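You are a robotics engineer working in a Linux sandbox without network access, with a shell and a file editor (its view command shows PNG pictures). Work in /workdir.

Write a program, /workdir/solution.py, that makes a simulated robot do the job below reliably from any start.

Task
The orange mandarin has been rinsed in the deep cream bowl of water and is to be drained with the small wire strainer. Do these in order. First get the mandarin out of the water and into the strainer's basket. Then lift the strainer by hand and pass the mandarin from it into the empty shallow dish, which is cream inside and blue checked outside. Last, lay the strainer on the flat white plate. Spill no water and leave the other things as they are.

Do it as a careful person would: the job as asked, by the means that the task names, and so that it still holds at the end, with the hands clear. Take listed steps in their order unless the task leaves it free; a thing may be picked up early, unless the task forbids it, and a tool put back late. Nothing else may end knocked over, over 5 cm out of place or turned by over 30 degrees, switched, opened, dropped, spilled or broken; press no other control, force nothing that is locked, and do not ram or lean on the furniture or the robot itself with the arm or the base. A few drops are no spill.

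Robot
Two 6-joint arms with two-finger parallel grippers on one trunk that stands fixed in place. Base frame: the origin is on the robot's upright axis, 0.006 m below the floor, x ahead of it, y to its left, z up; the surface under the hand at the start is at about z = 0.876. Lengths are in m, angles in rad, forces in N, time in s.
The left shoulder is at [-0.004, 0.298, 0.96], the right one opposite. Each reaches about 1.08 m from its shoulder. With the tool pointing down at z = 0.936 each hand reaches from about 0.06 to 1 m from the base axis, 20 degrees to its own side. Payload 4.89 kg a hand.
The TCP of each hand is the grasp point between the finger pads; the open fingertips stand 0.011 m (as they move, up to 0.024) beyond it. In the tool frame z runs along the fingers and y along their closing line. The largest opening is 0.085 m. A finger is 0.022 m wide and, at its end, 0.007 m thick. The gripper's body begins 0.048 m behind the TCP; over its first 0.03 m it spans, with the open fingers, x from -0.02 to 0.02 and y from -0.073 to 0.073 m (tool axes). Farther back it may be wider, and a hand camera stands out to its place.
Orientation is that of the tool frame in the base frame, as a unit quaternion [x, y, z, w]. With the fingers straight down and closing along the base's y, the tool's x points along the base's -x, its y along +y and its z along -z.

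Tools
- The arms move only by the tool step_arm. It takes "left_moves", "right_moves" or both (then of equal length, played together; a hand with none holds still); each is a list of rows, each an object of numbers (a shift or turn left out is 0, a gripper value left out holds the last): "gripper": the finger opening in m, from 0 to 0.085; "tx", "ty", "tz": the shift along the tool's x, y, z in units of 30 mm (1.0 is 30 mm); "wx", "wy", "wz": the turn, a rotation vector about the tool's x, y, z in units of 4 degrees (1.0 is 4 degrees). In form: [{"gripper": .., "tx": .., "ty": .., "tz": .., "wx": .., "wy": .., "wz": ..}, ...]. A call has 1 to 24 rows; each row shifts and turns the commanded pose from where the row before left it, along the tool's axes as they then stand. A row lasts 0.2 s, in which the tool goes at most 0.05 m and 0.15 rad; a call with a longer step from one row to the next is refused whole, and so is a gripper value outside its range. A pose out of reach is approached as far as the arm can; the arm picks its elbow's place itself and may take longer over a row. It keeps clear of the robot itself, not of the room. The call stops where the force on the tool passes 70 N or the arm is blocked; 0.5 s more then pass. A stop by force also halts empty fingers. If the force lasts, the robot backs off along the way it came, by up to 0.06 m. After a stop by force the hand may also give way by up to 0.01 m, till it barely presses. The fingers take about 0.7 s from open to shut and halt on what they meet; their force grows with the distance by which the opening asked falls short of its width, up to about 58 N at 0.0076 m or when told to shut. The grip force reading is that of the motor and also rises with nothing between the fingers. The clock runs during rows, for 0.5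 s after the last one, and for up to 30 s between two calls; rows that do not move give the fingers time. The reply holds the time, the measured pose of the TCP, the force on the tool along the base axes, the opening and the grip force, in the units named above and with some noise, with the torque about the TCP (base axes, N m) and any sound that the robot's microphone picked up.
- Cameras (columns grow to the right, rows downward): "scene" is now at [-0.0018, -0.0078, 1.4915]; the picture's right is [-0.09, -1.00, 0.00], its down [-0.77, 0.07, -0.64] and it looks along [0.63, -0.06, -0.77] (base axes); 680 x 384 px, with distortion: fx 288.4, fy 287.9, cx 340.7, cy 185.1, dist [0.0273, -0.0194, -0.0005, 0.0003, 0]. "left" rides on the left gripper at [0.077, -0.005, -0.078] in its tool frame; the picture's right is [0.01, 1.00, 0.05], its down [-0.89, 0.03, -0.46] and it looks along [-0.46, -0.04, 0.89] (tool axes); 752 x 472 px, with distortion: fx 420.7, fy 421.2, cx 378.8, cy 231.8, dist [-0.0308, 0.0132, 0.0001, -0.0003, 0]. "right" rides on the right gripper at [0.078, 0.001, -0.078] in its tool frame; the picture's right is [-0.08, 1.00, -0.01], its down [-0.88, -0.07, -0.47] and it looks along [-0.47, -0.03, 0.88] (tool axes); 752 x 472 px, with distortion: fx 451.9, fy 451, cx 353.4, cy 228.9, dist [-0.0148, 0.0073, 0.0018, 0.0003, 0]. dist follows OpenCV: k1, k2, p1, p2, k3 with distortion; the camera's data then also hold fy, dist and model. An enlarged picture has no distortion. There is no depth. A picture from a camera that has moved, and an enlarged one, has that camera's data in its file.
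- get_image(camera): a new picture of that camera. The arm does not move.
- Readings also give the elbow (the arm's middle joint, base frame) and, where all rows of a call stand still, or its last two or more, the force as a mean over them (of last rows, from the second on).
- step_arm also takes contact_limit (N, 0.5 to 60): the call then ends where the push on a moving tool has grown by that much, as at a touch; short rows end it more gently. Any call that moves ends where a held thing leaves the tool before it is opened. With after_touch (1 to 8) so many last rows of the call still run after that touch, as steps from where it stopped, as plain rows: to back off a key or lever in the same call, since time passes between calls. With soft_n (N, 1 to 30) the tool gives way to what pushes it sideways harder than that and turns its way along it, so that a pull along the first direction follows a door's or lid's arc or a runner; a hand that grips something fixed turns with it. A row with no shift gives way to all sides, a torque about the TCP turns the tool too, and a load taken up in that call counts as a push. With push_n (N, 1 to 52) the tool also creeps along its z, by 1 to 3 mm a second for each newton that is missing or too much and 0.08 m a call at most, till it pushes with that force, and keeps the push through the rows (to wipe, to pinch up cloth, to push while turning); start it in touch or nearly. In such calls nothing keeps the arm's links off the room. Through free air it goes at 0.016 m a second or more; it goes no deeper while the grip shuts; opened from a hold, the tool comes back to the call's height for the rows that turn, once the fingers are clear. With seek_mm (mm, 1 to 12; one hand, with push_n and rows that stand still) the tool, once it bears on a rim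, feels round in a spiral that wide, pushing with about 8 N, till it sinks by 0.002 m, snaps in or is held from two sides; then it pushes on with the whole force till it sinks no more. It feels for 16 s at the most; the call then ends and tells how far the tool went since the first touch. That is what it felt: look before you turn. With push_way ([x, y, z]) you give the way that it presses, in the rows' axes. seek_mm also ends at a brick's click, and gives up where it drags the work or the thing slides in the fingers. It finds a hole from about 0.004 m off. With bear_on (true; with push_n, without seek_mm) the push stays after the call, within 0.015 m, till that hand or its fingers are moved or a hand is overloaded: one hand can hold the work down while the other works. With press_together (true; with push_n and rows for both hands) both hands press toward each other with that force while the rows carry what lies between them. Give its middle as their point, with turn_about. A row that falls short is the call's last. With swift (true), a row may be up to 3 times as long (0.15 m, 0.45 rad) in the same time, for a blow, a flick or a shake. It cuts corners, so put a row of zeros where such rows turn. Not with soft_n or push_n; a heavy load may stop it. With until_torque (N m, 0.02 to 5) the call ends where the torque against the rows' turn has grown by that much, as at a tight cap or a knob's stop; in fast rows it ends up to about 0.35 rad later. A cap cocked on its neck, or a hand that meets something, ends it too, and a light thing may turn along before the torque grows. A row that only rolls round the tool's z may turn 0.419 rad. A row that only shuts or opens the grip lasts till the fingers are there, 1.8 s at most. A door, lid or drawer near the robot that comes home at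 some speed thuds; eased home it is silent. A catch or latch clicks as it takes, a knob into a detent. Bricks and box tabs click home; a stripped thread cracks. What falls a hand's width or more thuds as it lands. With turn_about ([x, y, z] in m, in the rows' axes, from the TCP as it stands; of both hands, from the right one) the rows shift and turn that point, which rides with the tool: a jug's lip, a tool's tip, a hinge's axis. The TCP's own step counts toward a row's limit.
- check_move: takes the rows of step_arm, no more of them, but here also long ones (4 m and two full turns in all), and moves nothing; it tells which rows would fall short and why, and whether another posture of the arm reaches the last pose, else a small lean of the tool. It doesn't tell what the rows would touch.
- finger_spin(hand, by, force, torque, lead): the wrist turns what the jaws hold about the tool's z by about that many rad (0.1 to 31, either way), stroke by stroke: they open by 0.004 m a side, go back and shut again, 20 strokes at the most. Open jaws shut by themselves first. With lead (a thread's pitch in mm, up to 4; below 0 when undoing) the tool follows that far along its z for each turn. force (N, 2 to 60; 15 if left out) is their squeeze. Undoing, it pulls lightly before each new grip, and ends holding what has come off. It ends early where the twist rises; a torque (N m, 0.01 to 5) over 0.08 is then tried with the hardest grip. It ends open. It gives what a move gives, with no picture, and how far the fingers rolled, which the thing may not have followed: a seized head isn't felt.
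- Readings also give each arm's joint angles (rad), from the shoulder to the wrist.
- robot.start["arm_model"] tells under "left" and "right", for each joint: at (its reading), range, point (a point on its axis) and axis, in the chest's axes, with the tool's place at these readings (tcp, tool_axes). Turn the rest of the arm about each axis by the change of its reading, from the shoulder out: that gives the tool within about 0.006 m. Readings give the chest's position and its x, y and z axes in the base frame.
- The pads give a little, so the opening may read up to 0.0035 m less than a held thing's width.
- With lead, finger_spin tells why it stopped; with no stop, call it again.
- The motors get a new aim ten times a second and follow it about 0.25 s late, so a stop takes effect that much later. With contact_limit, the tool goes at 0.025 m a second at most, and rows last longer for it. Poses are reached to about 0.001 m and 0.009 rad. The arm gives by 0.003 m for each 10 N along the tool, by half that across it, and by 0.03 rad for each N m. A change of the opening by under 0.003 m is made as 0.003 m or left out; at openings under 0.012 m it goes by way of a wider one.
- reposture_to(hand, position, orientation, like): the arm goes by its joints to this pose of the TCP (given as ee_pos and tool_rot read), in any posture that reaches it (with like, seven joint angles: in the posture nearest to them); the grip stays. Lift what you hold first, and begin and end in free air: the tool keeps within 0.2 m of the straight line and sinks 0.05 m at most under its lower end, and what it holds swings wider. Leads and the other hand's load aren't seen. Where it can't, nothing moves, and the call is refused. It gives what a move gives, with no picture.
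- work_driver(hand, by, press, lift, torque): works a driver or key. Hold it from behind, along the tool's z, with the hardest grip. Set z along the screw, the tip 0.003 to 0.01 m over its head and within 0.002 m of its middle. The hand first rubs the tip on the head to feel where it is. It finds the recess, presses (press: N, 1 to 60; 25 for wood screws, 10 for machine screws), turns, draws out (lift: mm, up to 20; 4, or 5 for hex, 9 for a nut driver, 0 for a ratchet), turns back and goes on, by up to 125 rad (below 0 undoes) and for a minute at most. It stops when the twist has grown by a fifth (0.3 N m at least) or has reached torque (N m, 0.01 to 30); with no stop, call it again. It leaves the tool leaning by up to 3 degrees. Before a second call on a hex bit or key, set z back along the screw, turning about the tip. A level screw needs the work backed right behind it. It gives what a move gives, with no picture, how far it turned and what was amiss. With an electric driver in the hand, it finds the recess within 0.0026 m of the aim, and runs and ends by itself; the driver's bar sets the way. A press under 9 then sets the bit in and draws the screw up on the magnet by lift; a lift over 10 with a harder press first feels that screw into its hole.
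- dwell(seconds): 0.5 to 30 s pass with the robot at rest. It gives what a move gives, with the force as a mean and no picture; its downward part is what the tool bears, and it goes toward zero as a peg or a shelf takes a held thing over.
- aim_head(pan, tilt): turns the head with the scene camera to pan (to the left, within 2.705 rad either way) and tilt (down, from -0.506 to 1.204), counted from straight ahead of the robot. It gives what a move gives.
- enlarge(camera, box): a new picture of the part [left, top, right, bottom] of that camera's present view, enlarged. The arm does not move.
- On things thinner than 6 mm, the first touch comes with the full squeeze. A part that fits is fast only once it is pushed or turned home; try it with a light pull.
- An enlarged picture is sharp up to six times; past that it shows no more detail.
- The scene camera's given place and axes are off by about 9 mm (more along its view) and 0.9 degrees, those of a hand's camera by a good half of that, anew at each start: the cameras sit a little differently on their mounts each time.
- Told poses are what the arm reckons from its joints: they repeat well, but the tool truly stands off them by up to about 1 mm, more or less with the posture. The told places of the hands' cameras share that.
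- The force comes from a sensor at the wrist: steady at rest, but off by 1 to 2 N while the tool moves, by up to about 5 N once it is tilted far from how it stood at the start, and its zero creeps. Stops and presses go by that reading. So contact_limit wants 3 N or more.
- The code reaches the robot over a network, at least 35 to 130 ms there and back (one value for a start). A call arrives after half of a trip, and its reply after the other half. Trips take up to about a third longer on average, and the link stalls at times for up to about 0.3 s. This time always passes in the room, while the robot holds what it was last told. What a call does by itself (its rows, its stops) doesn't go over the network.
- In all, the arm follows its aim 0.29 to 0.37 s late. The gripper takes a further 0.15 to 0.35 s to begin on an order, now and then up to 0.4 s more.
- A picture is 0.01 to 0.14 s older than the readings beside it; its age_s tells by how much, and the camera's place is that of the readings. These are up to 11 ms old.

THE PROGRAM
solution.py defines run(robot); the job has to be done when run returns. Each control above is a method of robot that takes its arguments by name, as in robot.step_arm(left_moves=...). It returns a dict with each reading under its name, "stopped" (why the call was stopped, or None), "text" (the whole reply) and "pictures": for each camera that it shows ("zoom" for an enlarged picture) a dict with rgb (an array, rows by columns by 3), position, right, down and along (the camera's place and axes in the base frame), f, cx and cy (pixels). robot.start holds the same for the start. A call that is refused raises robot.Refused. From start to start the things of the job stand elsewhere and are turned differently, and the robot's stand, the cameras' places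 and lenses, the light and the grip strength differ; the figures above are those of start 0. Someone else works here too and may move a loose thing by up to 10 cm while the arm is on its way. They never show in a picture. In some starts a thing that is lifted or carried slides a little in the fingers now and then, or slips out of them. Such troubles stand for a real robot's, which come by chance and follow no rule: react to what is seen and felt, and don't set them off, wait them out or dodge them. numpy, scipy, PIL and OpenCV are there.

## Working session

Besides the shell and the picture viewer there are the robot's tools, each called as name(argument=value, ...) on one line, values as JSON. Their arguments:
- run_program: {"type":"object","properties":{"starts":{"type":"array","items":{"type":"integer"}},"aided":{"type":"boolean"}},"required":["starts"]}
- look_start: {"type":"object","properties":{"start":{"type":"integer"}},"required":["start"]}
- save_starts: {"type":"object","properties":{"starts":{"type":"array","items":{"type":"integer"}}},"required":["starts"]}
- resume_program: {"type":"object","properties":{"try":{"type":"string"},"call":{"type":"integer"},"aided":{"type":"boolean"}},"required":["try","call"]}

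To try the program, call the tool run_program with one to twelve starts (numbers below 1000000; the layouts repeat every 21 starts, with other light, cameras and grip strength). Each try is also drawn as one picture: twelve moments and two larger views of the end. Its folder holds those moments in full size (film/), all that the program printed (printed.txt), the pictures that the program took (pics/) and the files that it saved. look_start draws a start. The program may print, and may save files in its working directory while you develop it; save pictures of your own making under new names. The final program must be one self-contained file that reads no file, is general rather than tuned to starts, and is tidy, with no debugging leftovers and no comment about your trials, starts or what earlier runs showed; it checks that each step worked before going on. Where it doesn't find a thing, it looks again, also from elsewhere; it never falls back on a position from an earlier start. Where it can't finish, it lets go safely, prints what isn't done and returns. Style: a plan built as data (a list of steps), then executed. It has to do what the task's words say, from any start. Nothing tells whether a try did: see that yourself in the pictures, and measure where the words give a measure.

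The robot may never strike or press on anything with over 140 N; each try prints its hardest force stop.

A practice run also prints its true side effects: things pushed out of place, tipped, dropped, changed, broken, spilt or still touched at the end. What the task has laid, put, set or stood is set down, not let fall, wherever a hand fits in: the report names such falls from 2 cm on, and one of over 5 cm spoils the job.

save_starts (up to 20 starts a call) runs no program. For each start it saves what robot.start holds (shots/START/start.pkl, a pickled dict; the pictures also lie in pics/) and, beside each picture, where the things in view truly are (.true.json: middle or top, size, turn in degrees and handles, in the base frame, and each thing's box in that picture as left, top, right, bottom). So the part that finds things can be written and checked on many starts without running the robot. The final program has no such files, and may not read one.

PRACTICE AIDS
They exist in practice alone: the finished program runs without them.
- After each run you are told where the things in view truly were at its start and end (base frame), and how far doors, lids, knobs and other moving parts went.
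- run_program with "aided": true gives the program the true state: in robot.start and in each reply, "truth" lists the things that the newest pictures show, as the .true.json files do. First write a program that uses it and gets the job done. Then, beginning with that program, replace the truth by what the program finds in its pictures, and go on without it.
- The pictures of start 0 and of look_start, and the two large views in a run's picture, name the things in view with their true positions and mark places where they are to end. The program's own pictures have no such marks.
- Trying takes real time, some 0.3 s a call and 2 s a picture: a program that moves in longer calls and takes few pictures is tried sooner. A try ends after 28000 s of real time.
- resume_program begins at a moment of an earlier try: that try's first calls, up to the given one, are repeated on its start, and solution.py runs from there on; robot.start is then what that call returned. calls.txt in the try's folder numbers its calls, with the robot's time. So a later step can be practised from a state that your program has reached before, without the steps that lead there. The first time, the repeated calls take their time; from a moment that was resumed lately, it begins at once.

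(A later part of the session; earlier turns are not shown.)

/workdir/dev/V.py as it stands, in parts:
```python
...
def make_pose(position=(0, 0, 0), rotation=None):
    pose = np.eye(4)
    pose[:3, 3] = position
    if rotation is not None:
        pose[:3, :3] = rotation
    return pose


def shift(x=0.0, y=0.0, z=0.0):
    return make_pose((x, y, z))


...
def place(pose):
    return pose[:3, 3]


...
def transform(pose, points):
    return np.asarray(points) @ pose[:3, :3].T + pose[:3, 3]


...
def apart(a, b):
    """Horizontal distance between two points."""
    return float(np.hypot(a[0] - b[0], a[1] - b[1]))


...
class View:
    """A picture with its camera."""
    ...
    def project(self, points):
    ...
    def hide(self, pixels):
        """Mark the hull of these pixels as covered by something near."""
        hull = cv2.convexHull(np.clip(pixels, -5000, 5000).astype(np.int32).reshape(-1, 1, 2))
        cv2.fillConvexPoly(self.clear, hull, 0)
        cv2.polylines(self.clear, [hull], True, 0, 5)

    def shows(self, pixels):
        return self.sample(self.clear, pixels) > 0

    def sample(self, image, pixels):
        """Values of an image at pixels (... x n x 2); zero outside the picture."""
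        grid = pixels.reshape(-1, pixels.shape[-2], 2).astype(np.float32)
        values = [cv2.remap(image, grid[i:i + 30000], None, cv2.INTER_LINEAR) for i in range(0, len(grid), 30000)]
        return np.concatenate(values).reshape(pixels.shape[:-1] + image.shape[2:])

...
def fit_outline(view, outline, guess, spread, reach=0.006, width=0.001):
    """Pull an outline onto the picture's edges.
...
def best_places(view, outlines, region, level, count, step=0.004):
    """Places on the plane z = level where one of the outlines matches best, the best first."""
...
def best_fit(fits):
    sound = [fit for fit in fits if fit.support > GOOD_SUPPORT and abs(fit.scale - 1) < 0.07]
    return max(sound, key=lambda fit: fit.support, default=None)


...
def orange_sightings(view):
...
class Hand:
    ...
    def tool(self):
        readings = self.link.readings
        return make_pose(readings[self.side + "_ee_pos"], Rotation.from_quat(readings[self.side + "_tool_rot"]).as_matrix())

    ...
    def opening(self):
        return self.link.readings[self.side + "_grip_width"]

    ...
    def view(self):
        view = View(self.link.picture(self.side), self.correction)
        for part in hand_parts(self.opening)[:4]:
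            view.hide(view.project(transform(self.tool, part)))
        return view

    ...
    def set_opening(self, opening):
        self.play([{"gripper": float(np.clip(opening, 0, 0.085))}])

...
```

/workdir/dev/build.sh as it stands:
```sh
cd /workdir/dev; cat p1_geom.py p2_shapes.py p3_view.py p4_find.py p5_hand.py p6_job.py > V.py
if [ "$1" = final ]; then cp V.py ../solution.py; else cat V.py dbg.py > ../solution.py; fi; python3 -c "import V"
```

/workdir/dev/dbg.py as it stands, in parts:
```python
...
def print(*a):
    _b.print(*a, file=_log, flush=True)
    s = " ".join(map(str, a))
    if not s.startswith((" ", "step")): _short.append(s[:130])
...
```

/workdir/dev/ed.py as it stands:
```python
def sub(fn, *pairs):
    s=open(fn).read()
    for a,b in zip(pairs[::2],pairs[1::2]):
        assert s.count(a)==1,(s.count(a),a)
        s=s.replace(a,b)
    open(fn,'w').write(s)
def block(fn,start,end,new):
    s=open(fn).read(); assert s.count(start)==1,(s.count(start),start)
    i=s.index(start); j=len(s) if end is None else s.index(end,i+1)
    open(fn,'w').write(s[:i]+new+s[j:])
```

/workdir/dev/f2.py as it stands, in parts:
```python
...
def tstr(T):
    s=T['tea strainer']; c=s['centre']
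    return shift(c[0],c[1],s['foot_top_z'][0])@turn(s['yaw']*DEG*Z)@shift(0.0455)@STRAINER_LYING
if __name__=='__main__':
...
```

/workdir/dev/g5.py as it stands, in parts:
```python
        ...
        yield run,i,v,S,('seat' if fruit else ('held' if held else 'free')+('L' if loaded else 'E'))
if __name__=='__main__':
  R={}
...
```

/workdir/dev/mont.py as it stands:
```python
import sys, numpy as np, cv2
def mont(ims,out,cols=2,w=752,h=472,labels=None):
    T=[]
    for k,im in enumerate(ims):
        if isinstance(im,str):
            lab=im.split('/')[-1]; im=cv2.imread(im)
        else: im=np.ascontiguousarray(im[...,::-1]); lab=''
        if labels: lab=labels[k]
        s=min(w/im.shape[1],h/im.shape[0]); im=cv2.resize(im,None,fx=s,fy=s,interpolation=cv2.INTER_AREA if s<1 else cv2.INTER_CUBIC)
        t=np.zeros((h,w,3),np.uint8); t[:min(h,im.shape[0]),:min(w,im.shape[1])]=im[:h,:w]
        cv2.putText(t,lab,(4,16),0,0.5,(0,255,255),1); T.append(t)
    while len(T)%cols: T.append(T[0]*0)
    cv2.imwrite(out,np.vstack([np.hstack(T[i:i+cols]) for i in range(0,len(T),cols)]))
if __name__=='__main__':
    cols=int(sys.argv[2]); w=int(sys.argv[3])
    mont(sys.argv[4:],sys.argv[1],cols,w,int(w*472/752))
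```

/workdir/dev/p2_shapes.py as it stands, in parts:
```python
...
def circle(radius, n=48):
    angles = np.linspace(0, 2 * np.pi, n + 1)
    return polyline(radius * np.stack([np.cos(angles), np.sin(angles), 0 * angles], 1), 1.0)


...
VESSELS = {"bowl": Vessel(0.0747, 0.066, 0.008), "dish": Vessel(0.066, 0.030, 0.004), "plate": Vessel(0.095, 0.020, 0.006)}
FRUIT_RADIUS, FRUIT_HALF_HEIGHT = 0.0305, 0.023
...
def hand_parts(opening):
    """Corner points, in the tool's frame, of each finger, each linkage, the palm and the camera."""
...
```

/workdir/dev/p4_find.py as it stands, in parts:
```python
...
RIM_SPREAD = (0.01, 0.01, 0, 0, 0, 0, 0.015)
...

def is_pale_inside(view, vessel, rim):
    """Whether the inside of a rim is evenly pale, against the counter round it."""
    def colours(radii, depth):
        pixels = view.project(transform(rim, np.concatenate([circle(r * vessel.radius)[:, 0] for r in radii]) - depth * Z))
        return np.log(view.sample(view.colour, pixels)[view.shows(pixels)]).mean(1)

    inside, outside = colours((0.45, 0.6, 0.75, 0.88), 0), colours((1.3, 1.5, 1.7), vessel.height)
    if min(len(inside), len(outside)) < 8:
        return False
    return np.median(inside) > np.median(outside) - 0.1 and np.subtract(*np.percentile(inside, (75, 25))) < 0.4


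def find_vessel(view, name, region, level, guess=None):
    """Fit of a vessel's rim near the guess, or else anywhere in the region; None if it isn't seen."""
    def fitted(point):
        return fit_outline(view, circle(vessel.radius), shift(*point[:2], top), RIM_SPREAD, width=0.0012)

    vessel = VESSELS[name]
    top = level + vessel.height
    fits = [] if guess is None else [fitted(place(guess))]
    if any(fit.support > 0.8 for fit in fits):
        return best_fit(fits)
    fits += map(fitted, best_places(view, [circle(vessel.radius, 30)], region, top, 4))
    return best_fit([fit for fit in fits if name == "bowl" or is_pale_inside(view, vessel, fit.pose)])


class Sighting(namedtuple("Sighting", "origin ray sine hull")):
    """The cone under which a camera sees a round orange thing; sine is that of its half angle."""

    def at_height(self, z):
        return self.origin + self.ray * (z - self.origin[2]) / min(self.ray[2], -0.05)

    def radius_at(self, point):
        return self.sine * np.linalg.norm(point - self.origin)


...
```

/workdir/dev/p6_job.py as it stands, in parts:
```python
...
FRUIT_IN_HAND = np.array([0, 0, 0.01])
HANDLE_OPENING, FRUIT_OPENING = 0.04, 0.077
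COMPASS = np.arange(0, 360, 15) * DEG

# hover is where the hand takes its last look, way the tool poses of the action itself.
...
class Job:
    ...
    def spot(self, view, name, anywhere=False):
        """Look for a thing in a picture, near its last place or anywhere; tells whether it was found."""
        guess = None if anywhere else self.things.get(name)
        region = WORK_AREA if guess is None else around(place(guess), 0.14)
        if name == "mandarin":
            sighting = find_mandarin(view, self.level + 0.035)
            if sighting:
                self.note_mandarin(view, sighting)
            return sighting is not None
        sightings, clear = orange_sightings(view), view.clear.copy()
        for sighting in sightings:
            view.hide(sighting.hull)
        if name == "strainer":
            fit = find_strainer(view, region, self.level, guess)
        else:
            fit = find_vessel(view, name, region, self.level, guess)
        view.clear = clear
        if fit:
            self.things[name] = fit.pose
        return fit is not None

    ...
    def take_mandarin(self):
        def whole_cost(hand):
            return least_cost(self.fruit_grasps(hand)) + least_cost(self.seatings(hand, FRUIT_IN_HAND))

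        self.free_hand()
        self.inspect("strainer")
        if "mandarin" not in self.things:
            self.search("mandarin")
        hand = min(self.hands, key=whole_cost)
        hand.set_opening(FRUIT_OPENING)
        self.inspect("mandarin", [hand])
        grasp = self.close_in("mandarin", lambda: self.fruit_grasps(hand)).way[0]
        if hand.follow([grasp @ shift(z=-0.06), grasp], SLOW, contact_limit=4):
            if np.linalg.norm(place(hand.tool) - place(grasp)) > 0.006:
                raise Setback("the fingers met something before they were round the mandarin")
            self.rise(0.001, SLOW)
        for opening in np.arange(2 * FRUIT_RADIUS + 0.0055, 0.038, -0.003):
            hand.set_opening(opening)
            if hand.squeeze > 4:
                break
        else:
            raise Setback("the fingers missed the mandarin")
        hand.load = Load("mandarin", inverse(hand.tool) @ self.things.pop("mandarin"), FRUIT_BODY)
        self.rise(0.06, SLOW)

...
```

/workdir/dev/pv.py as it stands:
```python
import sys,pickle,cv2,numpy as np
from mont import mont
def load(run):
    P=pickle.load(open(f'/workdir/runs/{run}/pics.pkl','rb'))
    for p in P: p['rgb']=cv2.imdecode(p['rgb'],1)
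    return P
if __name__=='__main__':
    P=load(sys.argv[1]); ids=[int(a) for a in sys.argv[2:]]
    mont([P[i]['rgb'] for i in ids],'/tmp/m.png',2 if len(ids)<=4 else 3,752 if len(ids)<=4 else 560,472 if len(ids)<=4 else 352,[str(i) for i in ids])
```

resume_program(try="010_start7", call=29, aided=true)

```text
start 7: the program ran to its end; ended at 80 s after 11 calls; force stops 0; side effects: the hand isn't clear of mandarin; picture: runs/022_start7/film.png
truly, at the start (base frame, m): mandarin middle [0.434, 0.284, 0.905], turned -96.0 degrees; tea strainer middle [0.547, -0.17, 0.898], turned 116.0 degrees; checked dish middle [0.386, 0.007, 0.89], turned -87.0 degrees; side plate middle [0.69, 0.476, 0.884], turned 162.0 degrees; tea bag middle [0.619, 0.319, 0.878]; tea bag middle [0.62, 0.254, 0.878]; cereal bowl middle [0.434, 0.284, 0.908], turned -96.0 degrees; enamel mug middle [0.61, 0.164, 0.914], turned 155.0 degrees; lid middle [0.972, 0.344, 1.084], turned -80.0 degrees; salt shaker middle [0.733, 0.641, 0.918], turned -117.0 degrees; sugar bowl lid middle [0.858, 0.175, 0.95], turned -83.0 degrees; still water bottle middle [0.972, 0.344, 0.981], turned -80.0 degrees; sugar bowl middle [0.858, 0.175, 0.907], turned -83.0 degrees; lid middle [0.966, 0.238, 0.973], turned -79.0 degrees; enamel mug middle [0.729, 0.018, 0.914], turned -178.0 degrees; dial middle [0.65, 0.731, 0.922], turned to 0.0 degrees (shut 0.0, open 355.0)
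truly, at the end (base frame, m): mandarin middle [0.434, 0.285, 0.905], turned -96.0 degrees; tea strainer middle [0.547, -0.17, 0.898], turned 116.0 degrees; checked dish middle [0.386, 0.007, 0.89], turned -87.0 degrees; side plate middle [0.69, 0.476, 0.884], turned 162.0 degrees; cereal bowl middle [0.434, 0.284, 0.908], turned -96.0 degrees; tea bag middle [0.619, 0.319, 0.878]; tea bag middle [0.62, 0.254, 0.878]; enamel mug middle [0.61, 0.164, 0.914], turned 155.0 degrees; utensil drawer middle [0.47, 0.483, 0.745], slid to 0.0 (shut 0.0, open 0.36); enamel mug middle [0.729, 0.018, 0.914], turned -178.0 degrees; draining board middle [0.611, -0.623, 0.88], turned -86.0 degrees; sugar bowl middle [0.858, 0.175, 0.907], turned -83.0 degrees; sugar bowl lid middle [0.858, 0.175, 0.95], turned -83.0 degrees; left igniter button middle [0.501, -0.886, 0.871], slid to -0.0 (shut 0.0, open 0.003)
truly, parts that move: dial turns from 0 (shut) to 355 (open) degrees: 0 at the start, 0 to 0 on the way, 0 at the end; utensil drawer slides from 0 (shut) to 360 (open) mm: 0 at the start, 0 to 0 on the way, 0 at the end; left igniter button slides from 0 (shut) to 3 (open) mm: -0 at the start, -0 to -0 on the way, -0 at the end
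53 [56.4, 24.2, ''] [56.4, 24.2, '']
53 [56.1, 24.6, ''] [56.1, 24.6, '']
53 [56.1, 24.1, ''] [56.1, 24.7, '']
[56.1, 20.5, ''] [76.8, 0.4, '']
```

```bash
cd /workdir/dev; python3 - <<'E'
from ed import *
sub('p6_job.py','''        for opening in np.arange(2 * FRUIT_RADIUS + 0.0055, 0.038, -0.003):
            hand.set_opening(opening)
            if hand.squeeze > 4:
''','''        for opening in np.arange(2 * FRUIT_RADIUS - FRUIT_SQUASH, 0.04, -0.003):
            hand.set_opening(opening)
            if hand.squeeze > FIRM_HOLD:
''','''HANDLE_OPENING, FRUIT_OPENING = 0.04, 0.077
''','''HANDLE_OPENING, FRUIT_OPENING = 0.04, 0.077
FRUIT_SQUASH, FIRM_HOLD = 0.007, 10.0   # the peel gives: closing this far under its width holds it without bruising
''')
E
bash build.sh; grep -n -A32 "step: tip" ../runs/010_start7/log.txt | cut -c1-150; python3 pv.py 010_start7 20 21 22 24
```

```text
115:step: tip the mandarin into the dish
116-  choose the dish right 0.67 of 19
117-      truth mandarin [0.378, -0.076, 1.043] yaw 40.0 tilt 9
118-      truth strainer [0.419, -0.057, 1.026] yaw -154.0 tilt 10
119-    #62 t118 right rows 24 [0.4462, -0.0443, 1.0409] w 0.018 91.7 F [1.0, -0.1, -0.2] q6 0.061 
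120-      truth mandarin [0.363, -0.033, 1.037] yaw 89.0 tilt 6
121-      truth strainer [0.375, 0.012, 1.024] yaw -105.0 tilt 14
122-    #63 t121 right rows 11 [0.3828, 0.0397, 1.0408] w 0.018 91.8 F [1.3, 0.0, -0.4] q6 -0.487 
123-    #64 pic 20 right
124-  grip strainer [69.6 0.4 35.3] [16.8 -0.2 1.1] err [-0.3 -1.3 1.1] [(0.91, 1.0)]
125-  spot dish False  [(0.3, 0.98), (0.09, 1.0)]
126-      truth mandarin [0.362, -0.033, 1.137] yaw 89.0 tilt 6
127-      truth strainer [0.375, 0.012, 1.124] yaw -105.0 tilt 14
128-    #65 t124 right rows 7 [0.383, 0.0401, 1.1406] w 0.018 91.8 F [1.1, 0.1, -1.1] q6 -0.485 
129-    #66 pic 21 right
130-  grip strainer [69.6 0.4 35.3] [16.8 -0.2 1.1] err [-0.2 -0.9 0.9] [(0.91, 1.0)]
131-  spot dish False  [(0.27, 1.0), (0.21, 1.0)]
132-    #67 pic 22 scene
133-    #68 pic 23 scene
134-  spot dish False  [(0.34, 1.0)]
135-    #69 pic 24 scene
136-  spot dish False  []
137-    #70 pic 25 scene
138-  spot dish False  [(0.27, 1.01), (0.25, 1.0)]
139-      truth mandarin [0.332, -0.153, 1.197] yaw 89.0 tilt 6
140-      truth strainer [0.345, -0.108, 1.184] yaw -105.0 tilt 14
141-    #71 t129 right rows 9 [0.3528, -0.0804, 1.2007] w 0.018 91.2 F [1.4, -0.1, -0.6] q6 -0.606 
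142-    #72 pic 26 right
143-  grip strainer [69.6 0.4 35.3] [16.8 -0.2 1.1] err [-0.4 -1.4 1.0] [(0.93, 1.0)]
144-  spot dish False  [(0.32, 1.0), (0.19, 1.0), (0.38, 1.0)]
145-    #73 pic 27 scene
146-    #74 pic 28 scene
147-  spot dish True [374.6 18.1 904.3] err [-11.4 11.1 14.3] [(1.0, 0.98), (0.34, 1.0)]
```

View /tmp/m.png

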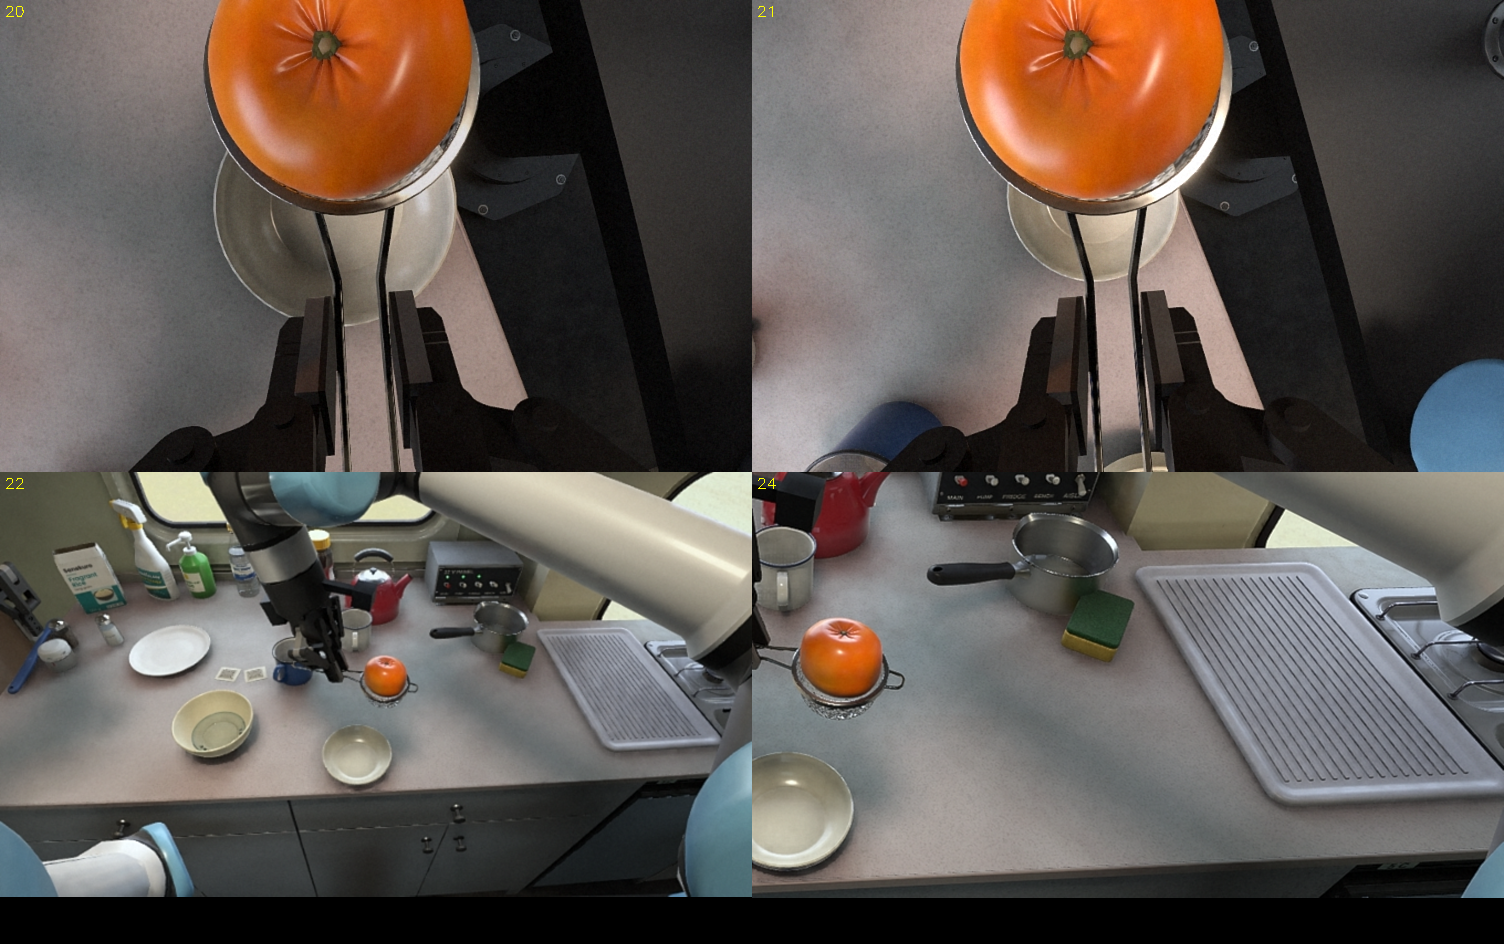

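```bash
cd /workdir/dev; cat > h1.py <<'E'
import sys,glob,pickle; from V import *; from pv import load
from multiprocessing import Pool
cv2.setNumThreads(1)
def feat(view,vessel,rim):
    def colours(radii, depth):
        pixels = view.project(transform(rim, np.concatenate([circle(r * vessel.radius)[:, 0] for r in radii]) - depth * Z))
        return np.log(view.sample(view.colour, pixels)[view.shows(pixels)])
    i,o=colours((0.45, 0.6, 0.75, 0.88), 0), colours((1.3, 1.5, 1.7), vessel.height)
    if min(len(i),len(o))<8: return [np.nan]*4
    return [np.median(i.mean(1))-np.median(o.mean(1)),np.median(i.mean(1)),np.subtract(*np.percentile(i.mean(1),(75,25))),np.median(i[:,1]-i[:,2])-np.median(o[:,1]-o[:,2])]
def one(run):
    out=[]
    for k,p in enumerate(load(run)):
        if 'dish' not in p['T'] or k<3 or (p['cam']=='scene' and 'dist' in p and np.any(p['dist'])): continue
        v=View(p); lev=p['T']['dish']['foot_top_z'][0]
        if p['cam']!='scene':
            h=p['cam']; tool=make_pose(p['read'][h+'_ee_pos'],Rotation.from_quat(p['read'][h+'_tool_rot']).as_matrix())
            for part in hand_parts(p['read'][h+'_grip_width'])[:4]: v.hide(v.project(transform(tool,part)))
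        for s in orange_sightings(v): v.hide(s.hull)
        for name in ('dish','plate'):
            ve=VESSELS[name]; top=lev+ve.height
            for pt in best_places(v,[circle(ve.radius,30)],WORK_AREA,top,4):
                f=fit_outline(v,circle(ve.radius),shift(*pt[:2],top),RIM_SPREAD,width=.0012)
                if best_fit([f]):
                    d=apart(place(f.pose),p['T'][name]['centre'])
                    out.append((run,k,p['cam'],name,d<.05,f.support,f.scale,*feat(v,ve,f.pose),*place(f.pose)[:2],apart(place(f.pose),p['T']['bowl']['centre'])))
    return out
if __name__=='__main__':
    runs=[r.split('/')[-2] for r in sorted(glob.glob('../runs/0[01][09]_*/pics.pkl'))]
    R=sum(Pool(8).map(one,runs),[]); pickle.dump(R,open('/tmp/h1.pkl','wb'))
    for name in ('dish','plate'):
        for sc in (True,False):
            A=np.array([r[5:11] for r in R if r[3]==name and r[4] and (r[2]=='scene')==sc]); print(name,sc,len(A)); print(np.nanpercentile(A,[0,2,50,98,100],axis=0).round(2))
    F=[r for r in R if not r[4]]; print(len(F))
    for r in F[:60]: print(r[:4],np.round(r[5:],2).tolist())
E
nproc; time python3 h1.py
```

```text
2
dish True 61
[[ 0.73  0.97 -0.05  0.07  0.08 -0.03]
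 [ 0.76  0.97 -0.02  0.08  0.1  -0.03]
 [ 1.    1.    0.24  0.32  0.13  0.06]
 [ 1.    1.03  0.47  0.59  0.52  0.11]
 [ 1.    1.03  0.48  0.81  0.53  0.12]]
dish False 171
[[ 0.62  0.95 -1.32 -1.27  0.03 -0.08]
 [ 0.67  0.96 -0.64 -0.55  0.04 -0.04]
 [ 0.88  1.    0.19  0.21  0.31  0.06]
 [ 1.    1.04  0.54  0.7   1.08  0.15]
 [ 1.    1.05  0.61  0.85  1.44  0.17]]
plate True 38
[[ 0.68  0.96  0.19  0.25  0.05 -0.07]
 [ 0.81  0.96  0.21  0.27  0.05 -0.07]
 [ 1.    0.99  0.38  0.48  0.07 -0.03]
 [ 1.    1.02  0.51  0.74  0.1  -0.  ]
 [ 1.    1.02  0.52  0.99  0.1  -0.  ]]
plate False 45
[[ 0.67  0.97  0.15  0.05  0.02 -0.09]
 [ 0.71  0.97  0.17  0.06  0.02 -0.09]
 [ 0.92  1.    0.41  0.38  0.2  -0.03]
 [ 1.    1.03  0.57  0.64  1.71  0.  ]
 [ 1.    1.04  0.57  0.64  1.73  0.01]]
318
('009_start0', 3, 'right', 'dish') [0.83, 0.99, -0.11, -0.49, 0.25, 0.02, 0.8, -0.52, 0.74]
('009_start0', 3, 'right', 'dish') [0.63, 0.99, 0.1, -0.18, 0.16, -0.02, 0.88, -0.42, 0.68]
('009_start0', 5, 'scene', 'dish') [0.85, 0.99, -0.17, -0.76, 0.27, -0.0, 0.8, -0.54, 0.75]
('009_start0', 5, 'scene', 'plate') [0.72, 1.01, -1.14, -1.87, 0.69, -0.0, 1.0, -0.55, 0.85]
('009_start0', 11, 'right', 'plate') [0.88, 1.01, -0.57, -0.53, 0.55, 0.14, 0.55, 0.17, 0.03]
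('009_start0', 12, 'right', 'plate') [0.73, 1.04, -0.1, -0.1, 0.61, 0.12, 0.55, 0.17, 0.03]
('009_start0', 15, 'right', 'dish') [0.61, 1.0, 0.12, -0.25, 0.23, -0.08, 0.5, -0.6, 0.76]
('009_start0', 15, 'right', 'dish') [0.63, 1.0, 0.21, -0.19, 0.17, -0.08, 0.55, -0.62, 0.77]
('009_start0', 15, 'right', 'dish') [0.76, 1.0, 0.25, -0.19, 0.38, -0.08, 0.57, -0.61, 0.77]
('009_start0', 15, 'right', 'plate') [0.68, 1.0, 0.12, -0.27, 0.25, -0.1, 0.52, -0.65, 0.8]
('009_start0', 19, 'right', 'dish') [0.62, 0.98, 0.03, 0.11, 0.14, 0.07, 0.53, 0.14, 0.02]
('009_start0', 19, 'right', 'plate') [0.87, 0.97, 0.16, 0.18, 0.16, 0.12, 0.55, 0.19, 0.04]
('009_start0', 20, 'right', 'dish') [0.75, 0.99, 0.08, 0.12, 0.15, 0.09, 0.53, 0.14, 0.02]
('009_start0', 20, 'right', 'plate') [1.0, 0.97, 0.19, 0.21, 0.16, 0.11, 0.55, 0.19, 0.04]
('009_start0', 21, 'right', 'dish') [0.75, 0.99, 0.08, 0.13, 0.17, 0.09, 0.53, 0.14, 0.02]
('009_start0', 21, 'right', 'plate') [0.93, 0.98, 0.19, 0.22, 0.16, 0.11, 0.55, 0.19, 0.04]
('009_start0', 22, 'right', 'dish') [0.83, 1.01, -0.1, -0.06, 0.22, 0.02, 0.39, -0.01, 0.22]
('009_start0', 22, 'right', 'dish') [0.77, 0.98, 0.08, 0.14, 0.16, 0.09, 0.53, 0.14, 0.02]
('009_start0', 22, 'right', 'plate') [0.92, 0.98, 0.19, 0.22, 0.15, 0.11, 0.55, 0.19, 0.04]
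('009_start0', 23, 'right', 'dish') [0.82, 1.0, -0.09, -0.05, 0.23, 0.02, 0.39, -0.01, 0.22]
('009_start0', 23, 'right', 'dish') [0.73, 0.98, 0.08, 0.13, 0.18, 0.1, 0.53, 0.14, 0.02]
('009_start0', 23, 'right', 'plate') [1.0, 0.98, 0.19, 0.22, 0.15, 0.12, 0.55, 0.19, 0.04]
('009_start0', 26, 'right', 'dish') [0.82, 1.0, -0.09, -0.05, 0.23, 0.02, 0.39, -0.01, 0.22]
('009_start0', 26, 'right', 'dish') [0.76, 0.99, 0.09, 0.14, 0.18, 0.1, 0.53, 0.14, 0.02]
('009_start0', 26, 'right', 'plate') [1.0, 0.98, 0.2, 0.23, 0.16, 0.11, 0.55, 0.19, 0.04]
('009_start0', 28, 'right', 'dish') [0.73, 1.02, 0.1, 0.09, 0.17, 0.01, 0.45, -0.39, 0.56]
('009_start0', 29, 'left', 'dish') [0.88, 1.01, -0.17, -0.55, 0.32, -0.01, 0.81, -0.57, 0.78]
('009_start0', 29, 'left', 'dish') [0.86, 1.0, -1.15, -1.03, 0.22, 0.44, 0.9, -0.26, 0.56]
('009_start0', 33, 'left', 'dish') [1.0, 1.05, -0.07, 0.24, 0.19, -0.01, 0.92, 0.22, 0.4]
('009_start0', 34, 'left', 'dish') [0.96, 1.05, 0.01, 0.22, 0.2, -0.01, 0.93, 0.2, 0.41]
('009_start0', 35, 'left', 'dish') [0.69, 1.0, 0.32, -0.11, 0.82, 0.04, 1.04, 0.59, 0.67]
('009_start1', 3, 'right', 'dish') [0.62, 0.99, -0.92, -1.09, 0.48, 0.33, 0.67, -0.43, 0.69]
('009_start1', 5, 'scene', 'dish') [0.92, 0.96, -0.89, -1.27, 0.31, 0.29, 0.68, -0.51, 0.77]
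('009_start1', 5, 'scene', 'dish') [0.67, 1.0, -0.8, -1.94, 0.63, 0.01, 0.98, -0.51, 0.9]
('009_start1', 5, 'scene', 'plate') [0.61, 1.0, -0.98, -1.13, 0.26, 0.11, 0.94, -0.18, 0.63]
('009_start1', 10, 'left', 'dish') [0.64, 1.0, 0.43, 0.4, 0.05, -0.0, 0.75, 0.31, 0.31]
('009_start1', 10, 'left', 'plate') [0.96, 0.96, -0.23, -0.26, 0.39, 0.14, 0.47, 0.23, 0.01]
('009_start1', 11, 'left', 'dish') [0.85, 0.98, -0.24, -0.32, 0.48, 0.0, 0.46, 0.22, 0.0]
('009_start1', 15, 'left', 'dish') [0.96, 0.98, -0.69, -1.19, 0.32, 0.25, 0.67, -0.49, 0.75]
('009_start1', 16, 'right', 'dish') [0.79, 0.98, -0.76, -1.28, 0.48, 0.21, 0.67, -0.48, 0.74]
('009_start1', 20, 'right', 'dish') [0.7, 1.0, -0.09, -0.01, 0.46, 0.1, 0.46, 0.21, 0.02]
('009_start1', 21, 'right', 'dish') [0.65, 1.01, -0.05, 0.03, 0.49, 0.09, 0.46, 0.21, 0.02]
('009_start1', 21, 'right', 'plate') [0.92, 1.0, 0.09, 0.13, 0.24, 0.09, 0.48, 0.28, 0.06]
('009_start1', 23, 'right', 'dish') [1.0, 1.02, -0.13, -0.07, 0.22, -0.01, 0.35, -0.0, 0.25]
('009_start1', 23, 'right', 'dish') [0.65, 1.0, -0.05, 0.04, 0.53, 0.09, 0.46, 0.21, 0.02]
('009_start1', 24, 'right', 'dish') [0.98, 1.02, -0.12, -0.07, 0.22, -0.01, 0.35, -0.0, 0.25]
('009_start1', 27, 'right', 'dish') [1.0, 1.02, -0.13, -0.08, 0.22, -0.0, 0.35, -0.0, 0.25]
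('009_start1', 30, 'left', 'dish') [0.86, 1.03, -0.73, -1.03, 0.31, 0.21, 0.67, -0.5, 0.75]
('009_start1', 34, 'left', 'plate') [0.94, 0.96, 0.05, 0.08, 0.37, 0.0, 0.81, 0.22, 0.36]
('009_start1', 35, 'left', 'plate') [0.69, 1.0, 0.01, 0.09, 0.29, -0.01, 0.8, 0.24, 0.35]
('009_start1', 36, 'left', 'dish') [0.83, 1.0, 0.05, 0.04, 0.13, 0.01, 0.68, 0.05, 0.28]
('009_start11', 3, 'right', 'dish') [0.85, 1.03, -0.1, -0.68, 0.25, 0.02, 0.92, -0.48, 0.74]
('009_start11', 3, 'right', 'dish') [0.88, 1.0, -0.13, -0.04, 0.21, 0.02, 0.8, -0.04, 0.31]
('009_start11', 6, 'scene', 'dish') [0.67, 1.05, -0.22, -0.15, 0.25, 0.13, 0.56, 0.16, 0.03]
('009_start11', 7, 'scene', 'dish') [0.62, 1.04, -0.22, 0.3, 0.28, 0.14, 0.56, 0.16, 0.03]
('009_start11', 9, 'right', 'dish') [0.71, 1.03, -1.03, -1.14, 0.24, 0.05, 0.88, -0.21, 0.49]
('009_start11', 9, 'right', 'dish') [0.77, 1.04, -0.51, -0.32, 0.55, 0.05, 0.58, 0.14, 0.04]
('009_start11', 11, 'left', 'plate') [0.93, 1.02, -0.48, -0.48, 0.55, 0.17, 0.62, 0.19, 0.03]
('009_start11', 12, 'left', 'plate') [0.7, 1.03, -0.03, -0.05, 0.25, 0.12, 0.62, 0.19, 0.04]
('009_start11', 25, 'scene', 'dish') [0.69, 0.99, -0.51, -0.99, 0.63, 0.06, 0.93, -0.4, 0.67]
real	3m0.837s
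user	5m51.724s
sys	0m2.110s
```

```bash
cd /workdir/dev; python3 - <<'E'
import pickle,numpy as np
R=pickle.load(open('/tmp/h1.pkl','rb'))
F=[r for r in R if not r[4] and r[2]=='scene']; print(len(F))
for r in F:
    if r[8]>-.35: print(r[:4],np.round(r[5:],2).tolist())
print('true, odd')
for r in R:
    if r[4] and r[2]=='scene' and (r[9]>.35 or r[7]<.05 or r[5]<.85): print(r[:4],np.round(r[5:],2).tolist())
E
```

```text
84
('009_start11', 6, 'scene', 'dish') [0.67, 1.05, -0.22, -0.15, 0.25, 0.13, 0.56, 0.16, 0.03]
('009_start11', 7, 'scene', 'dish') [0.62, 1.04, -0.22, 0.3, 0.28, 0.14, 0.56, 0.16, 0.03]
('009_start11', 25, 'scene', 'dish') [0.62, 0.97, 0.13, 0.07, 0.7, 0.01, 0.92, 0.03, 0.37]
('009_start2', 6, 'scene', 'dish') [0.79, 0.96, -0.1, -0.05, 0.15, 0.02, 0.53, 0.23, 0.01]
('009_start2', 7, 'scene', 'dish') [0.77, 0.96, -0.1, 0.11, 0.14, 0.02, 0.53, 0.23, 0.0]
('010_start10', 6, 'scene', 'dish') [0.65, 1.05, -0.16, -0.04, 0.27, 0.07, 0.47, 0.21, 0.04]
('010_start10', 6, 'scene', 'plate') [0.79, 1.01, 0.56, 0.55, 0.09, -0.05, 0.79, 0.31, 0.29]
('010_start10', 7, 'scene', 'dish') [0.6, 1.05, -0.17, 0.09, 0.26, 0.07, 0.47, 0.21, 0.04]
('010_start10', 7, 'scene', 'plate') [0.84, 1.01, 0.55, 0.69, 0.09, -0.05, 0.79, 0.31, 0.3]
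('010_start2', 6, 'scene', 'dish') [0.81, 0.95, -0.1, -0.05, 0.15, 0.02, 0.53, 0.23, 0.01]
('010_start2', 7, 'scene', 'dish') [0.79, 0.96, -0.1, 0.12, 0.15, 0.02, 0.53, 0.23, 0.01]
('010_start3', 5, 'scene', 'dish') [0.73, 1.0, -0.14, -0.08, 0.17, 0.0, 0.75, 0.09, 0.32]
('010_start3', 6, 'scene', 'dish') [0.75, 0.96, -0.13, -0.05, 0.19, 0.11, 0.48, 0.22, 0.02]
('010_start3', 7, 'scene', 'dish') [0.71, 0.96, -0.13, 0.08, 0.16, 0.11, 0.48, 0.22, 0.02]
('010_start3', 11, 'scene', 'dish') [0.73, 1.0, -0.1, -0.07, 0.12, 0.0, 0.75, 0.09, 0.32]
('010_start4', 6, 'scene', 'dish') [0.79, 0.95, -0.17, -0.1, 0.13, 0.05, 0.48, 0.24, 0.01]
('010_start4', 7, 'scene', 'dish') [0.75, 0.95, -0.15, -0.01, 0.14, 0.05, 0.48, 0.24, 0.01]
('010_start5', 7, 'scene', 'dish') [0.67, 0.99, -0.29, -0.17, 0.1, 0.1, 0.73, -0.04, 0.38]
('010_start6', 6, 'scene', 'dish') [0.79, 0.96, -0.29, -0.27, 0.13, 0.02, 0.52, 0.15, 0.03]
('010_start7', 43, 'scene', 'plate') [0.61, 0.99, 1.07, -0.25, 0.3, 0.0, 0.67, -0.03, 0.4]
('010_start8', 6, 'scene', 'plate') [1.0, 0.97, 0.09, 0.17, 0.14, -0.06, 0.71, 0.51, 0.36]
('010_start8', 7, 'scene', 'plate') [1.0, 0.97, 0.27, 0.21, 0.12, -0.08, 0.71, 0.51, 0.36]
('010_start9', 6, 'scene', 'dish') [0.69, 1.06, -0.17, -0.1, 0.25, 0.05, 0.48, 0.19, 0.02]
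('010_start9', 33, 'scene', 'dish') [0.61, 0.97, 0.55, 0.25, 0.4, 0.07, 0.85, 0.07, 0.37]
true, odd
('009_start0', 25, 'scene', 'dish') [0.81, 1.01, 0.21, 0.18, 0.25, 0.07, 0.43, 0.02, 0.17]
('009_start11', 25, 'scene', 'dish') [0.75, 0.97, -0.05, 0.07, 0.49, 0.1, 0.5, -0.0, 0.2]
('010_start7', 6, 'scene', 'plate') [0.68, 1.0, 0.19, 0.35, 0.08, -0.0, 0.67, 0.47, 0.3]
('010_start7', 23, 'scene', 'dish') [0.93, 0.97, 0.15, 0.1, 0.42, 0.1, 0.37, 0.02, 0.27]
('010_start7', 24, 'scene', 'dish') [0.96, 0.97, 0.2, 0.22, 0.44, 0.12, 0.37, 0.02, 0.27]
('010_start7', 25, 'scene', 'dish') [0.96, 0.98, 0.07, 0.15, 0.44, 0.09, 0.37, 0.02, 0.27]
('010_start7', 32, 'scene', 'dish') [0.91, 0.97, 0.13, 0.09, 0.43, 0.1, 0.37, 0.02, 0.27]
('010_start7', 33, 'scene', 'dish') [0.96, 0.97, 0.21, 0.23, 0.47, 0.11, 0.37, 0.02, 0.27]
('010_start7', 34, 'scene', 'dish') [1.0, 0.97, 0.05, 0.14, 0.45, 0.09, 0.37, 0.02, 0.27]
('010_start7', 41, 'scene', 'dish') [0.93, 0.97, 0.13, 0.1, 0.43, 0.09, 0.37, 0.02, 0.27]
('010_start7', 42, 'scene', 'dish') [0.96, 0.97, 0.21, 0.23, 0.47, 0.11, 0.37, 0.02, 0.27]
('010_start7', 43, 'scene', 'dish') [1.0, 0.98, 0.05, 0.13, 0.46, 0.09, 0.37, 0.02, 0.27]
('010_start8', 32, 'scene', 'dish') [0.73, 1.0, -0.04, 0.19, 0.11, 0.01, 0.42, 0.04, 0.21]
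('010_start9', 23, 'scene', 'dish') [0.99, 1.0, 0.45, 0.26, 0.53, 0.06, 0.42, 0.06, 0.18]
('010_start9', 24, 'scene', 'dish') [0.99, 1.0, 0.48, 0.32, 0.52, 0.05, 0.41, 0.06, 0.18]
('010_start9', 25, 'scene', 'dish') [1.0, 1.01, 0.38, 0.18, 0.46, 0.09, 0.41, 0.06, 0.17]
('010_start9', 32, 'scene', 'dish') [1.0, 1.0, 0.47, 0.27, 0.51, 0.06, 0.42, 0.06, 0.18]
('010_start9', 33, 'scene', 'dish') [0.99, 1.0, 0.48, 0.33, 0.53, 0.05, 0.41, 0.06, 0.18]
('010_start9', 34, 'scene', 'dish') [1.0, 1.01, 0.43, 0.23, 0.48, 0.08, 0.42, 0.06, 0.17]
```

```bash
cd /workdir/dev; python3 - <<'E'
from ed import *
block('p4_find.py','def is_pale_inside','class Sighting','''def is_pale_inside(view, vessel, rim):
    """Whether the inside of a rim is pale, and no darker than the counter round it."""
    def brightness(radii, depth):
        pixels = view.project(transform(rim, np.concatenate([circle(r * vessel.radius)[:, 0] for r in radii]) - depth * Z))
        return np.log(view.sample(view.colour, pixels)[view.shows(pixels)]).mean(1)

    inside, outside = brightness((0.45, 0.6, 0.75, 0.88), 0), brightness((1.3, 1.5, 1.7), vessel.height)
    return min(len(inside), len(outside)) >= 8 and np.median(inside) > max(np.median(outside) - 0.08, -0.1)


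def find_vessel(view, name, region, level, guess, others):
    """Fit of a vessel's rim near the guess, or else in the region, but not at the others' places; or None."""
    def fitted(point):
        return fit_outline(view, circle(vessel.radius), shift(*point[:2], top), RIM_SPREAD, width=0.0012)

    def encloses(fit, pose):
        return pose is not None and apart(place(fit.pose), place(pose)) < vessel.radius

    vessel = VESSELS[name]
    top = level + vessel.height
    fits = [] if guess is None else [fitted(place(guess))]
    if any(fit.support > 0.8 for fit in fits) and best_fit(fits):
        return best_fit(fits)
    fits += map(fitted, best_places(view, [circle(vessel.radius, 30)], region, top, 4))
    return best_fit([fit for fit in fits if not any(encloses(fit, other) for other in others)
                     and (name == "bowl" or encloses(fit, guess) or is_pale_inside(view, vessel, fit.pose))])


''')
sub('p6_job.py','''            fit = find_vessel(view, name, region, self.level, guess)
''','''            others = [self.things.get(other) for other in VESSELS if other != name]
            fit = find_vessel(view, name, region, self.level, guess, others)
''')
E
bash build.sh
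```

```text
(no output)
```

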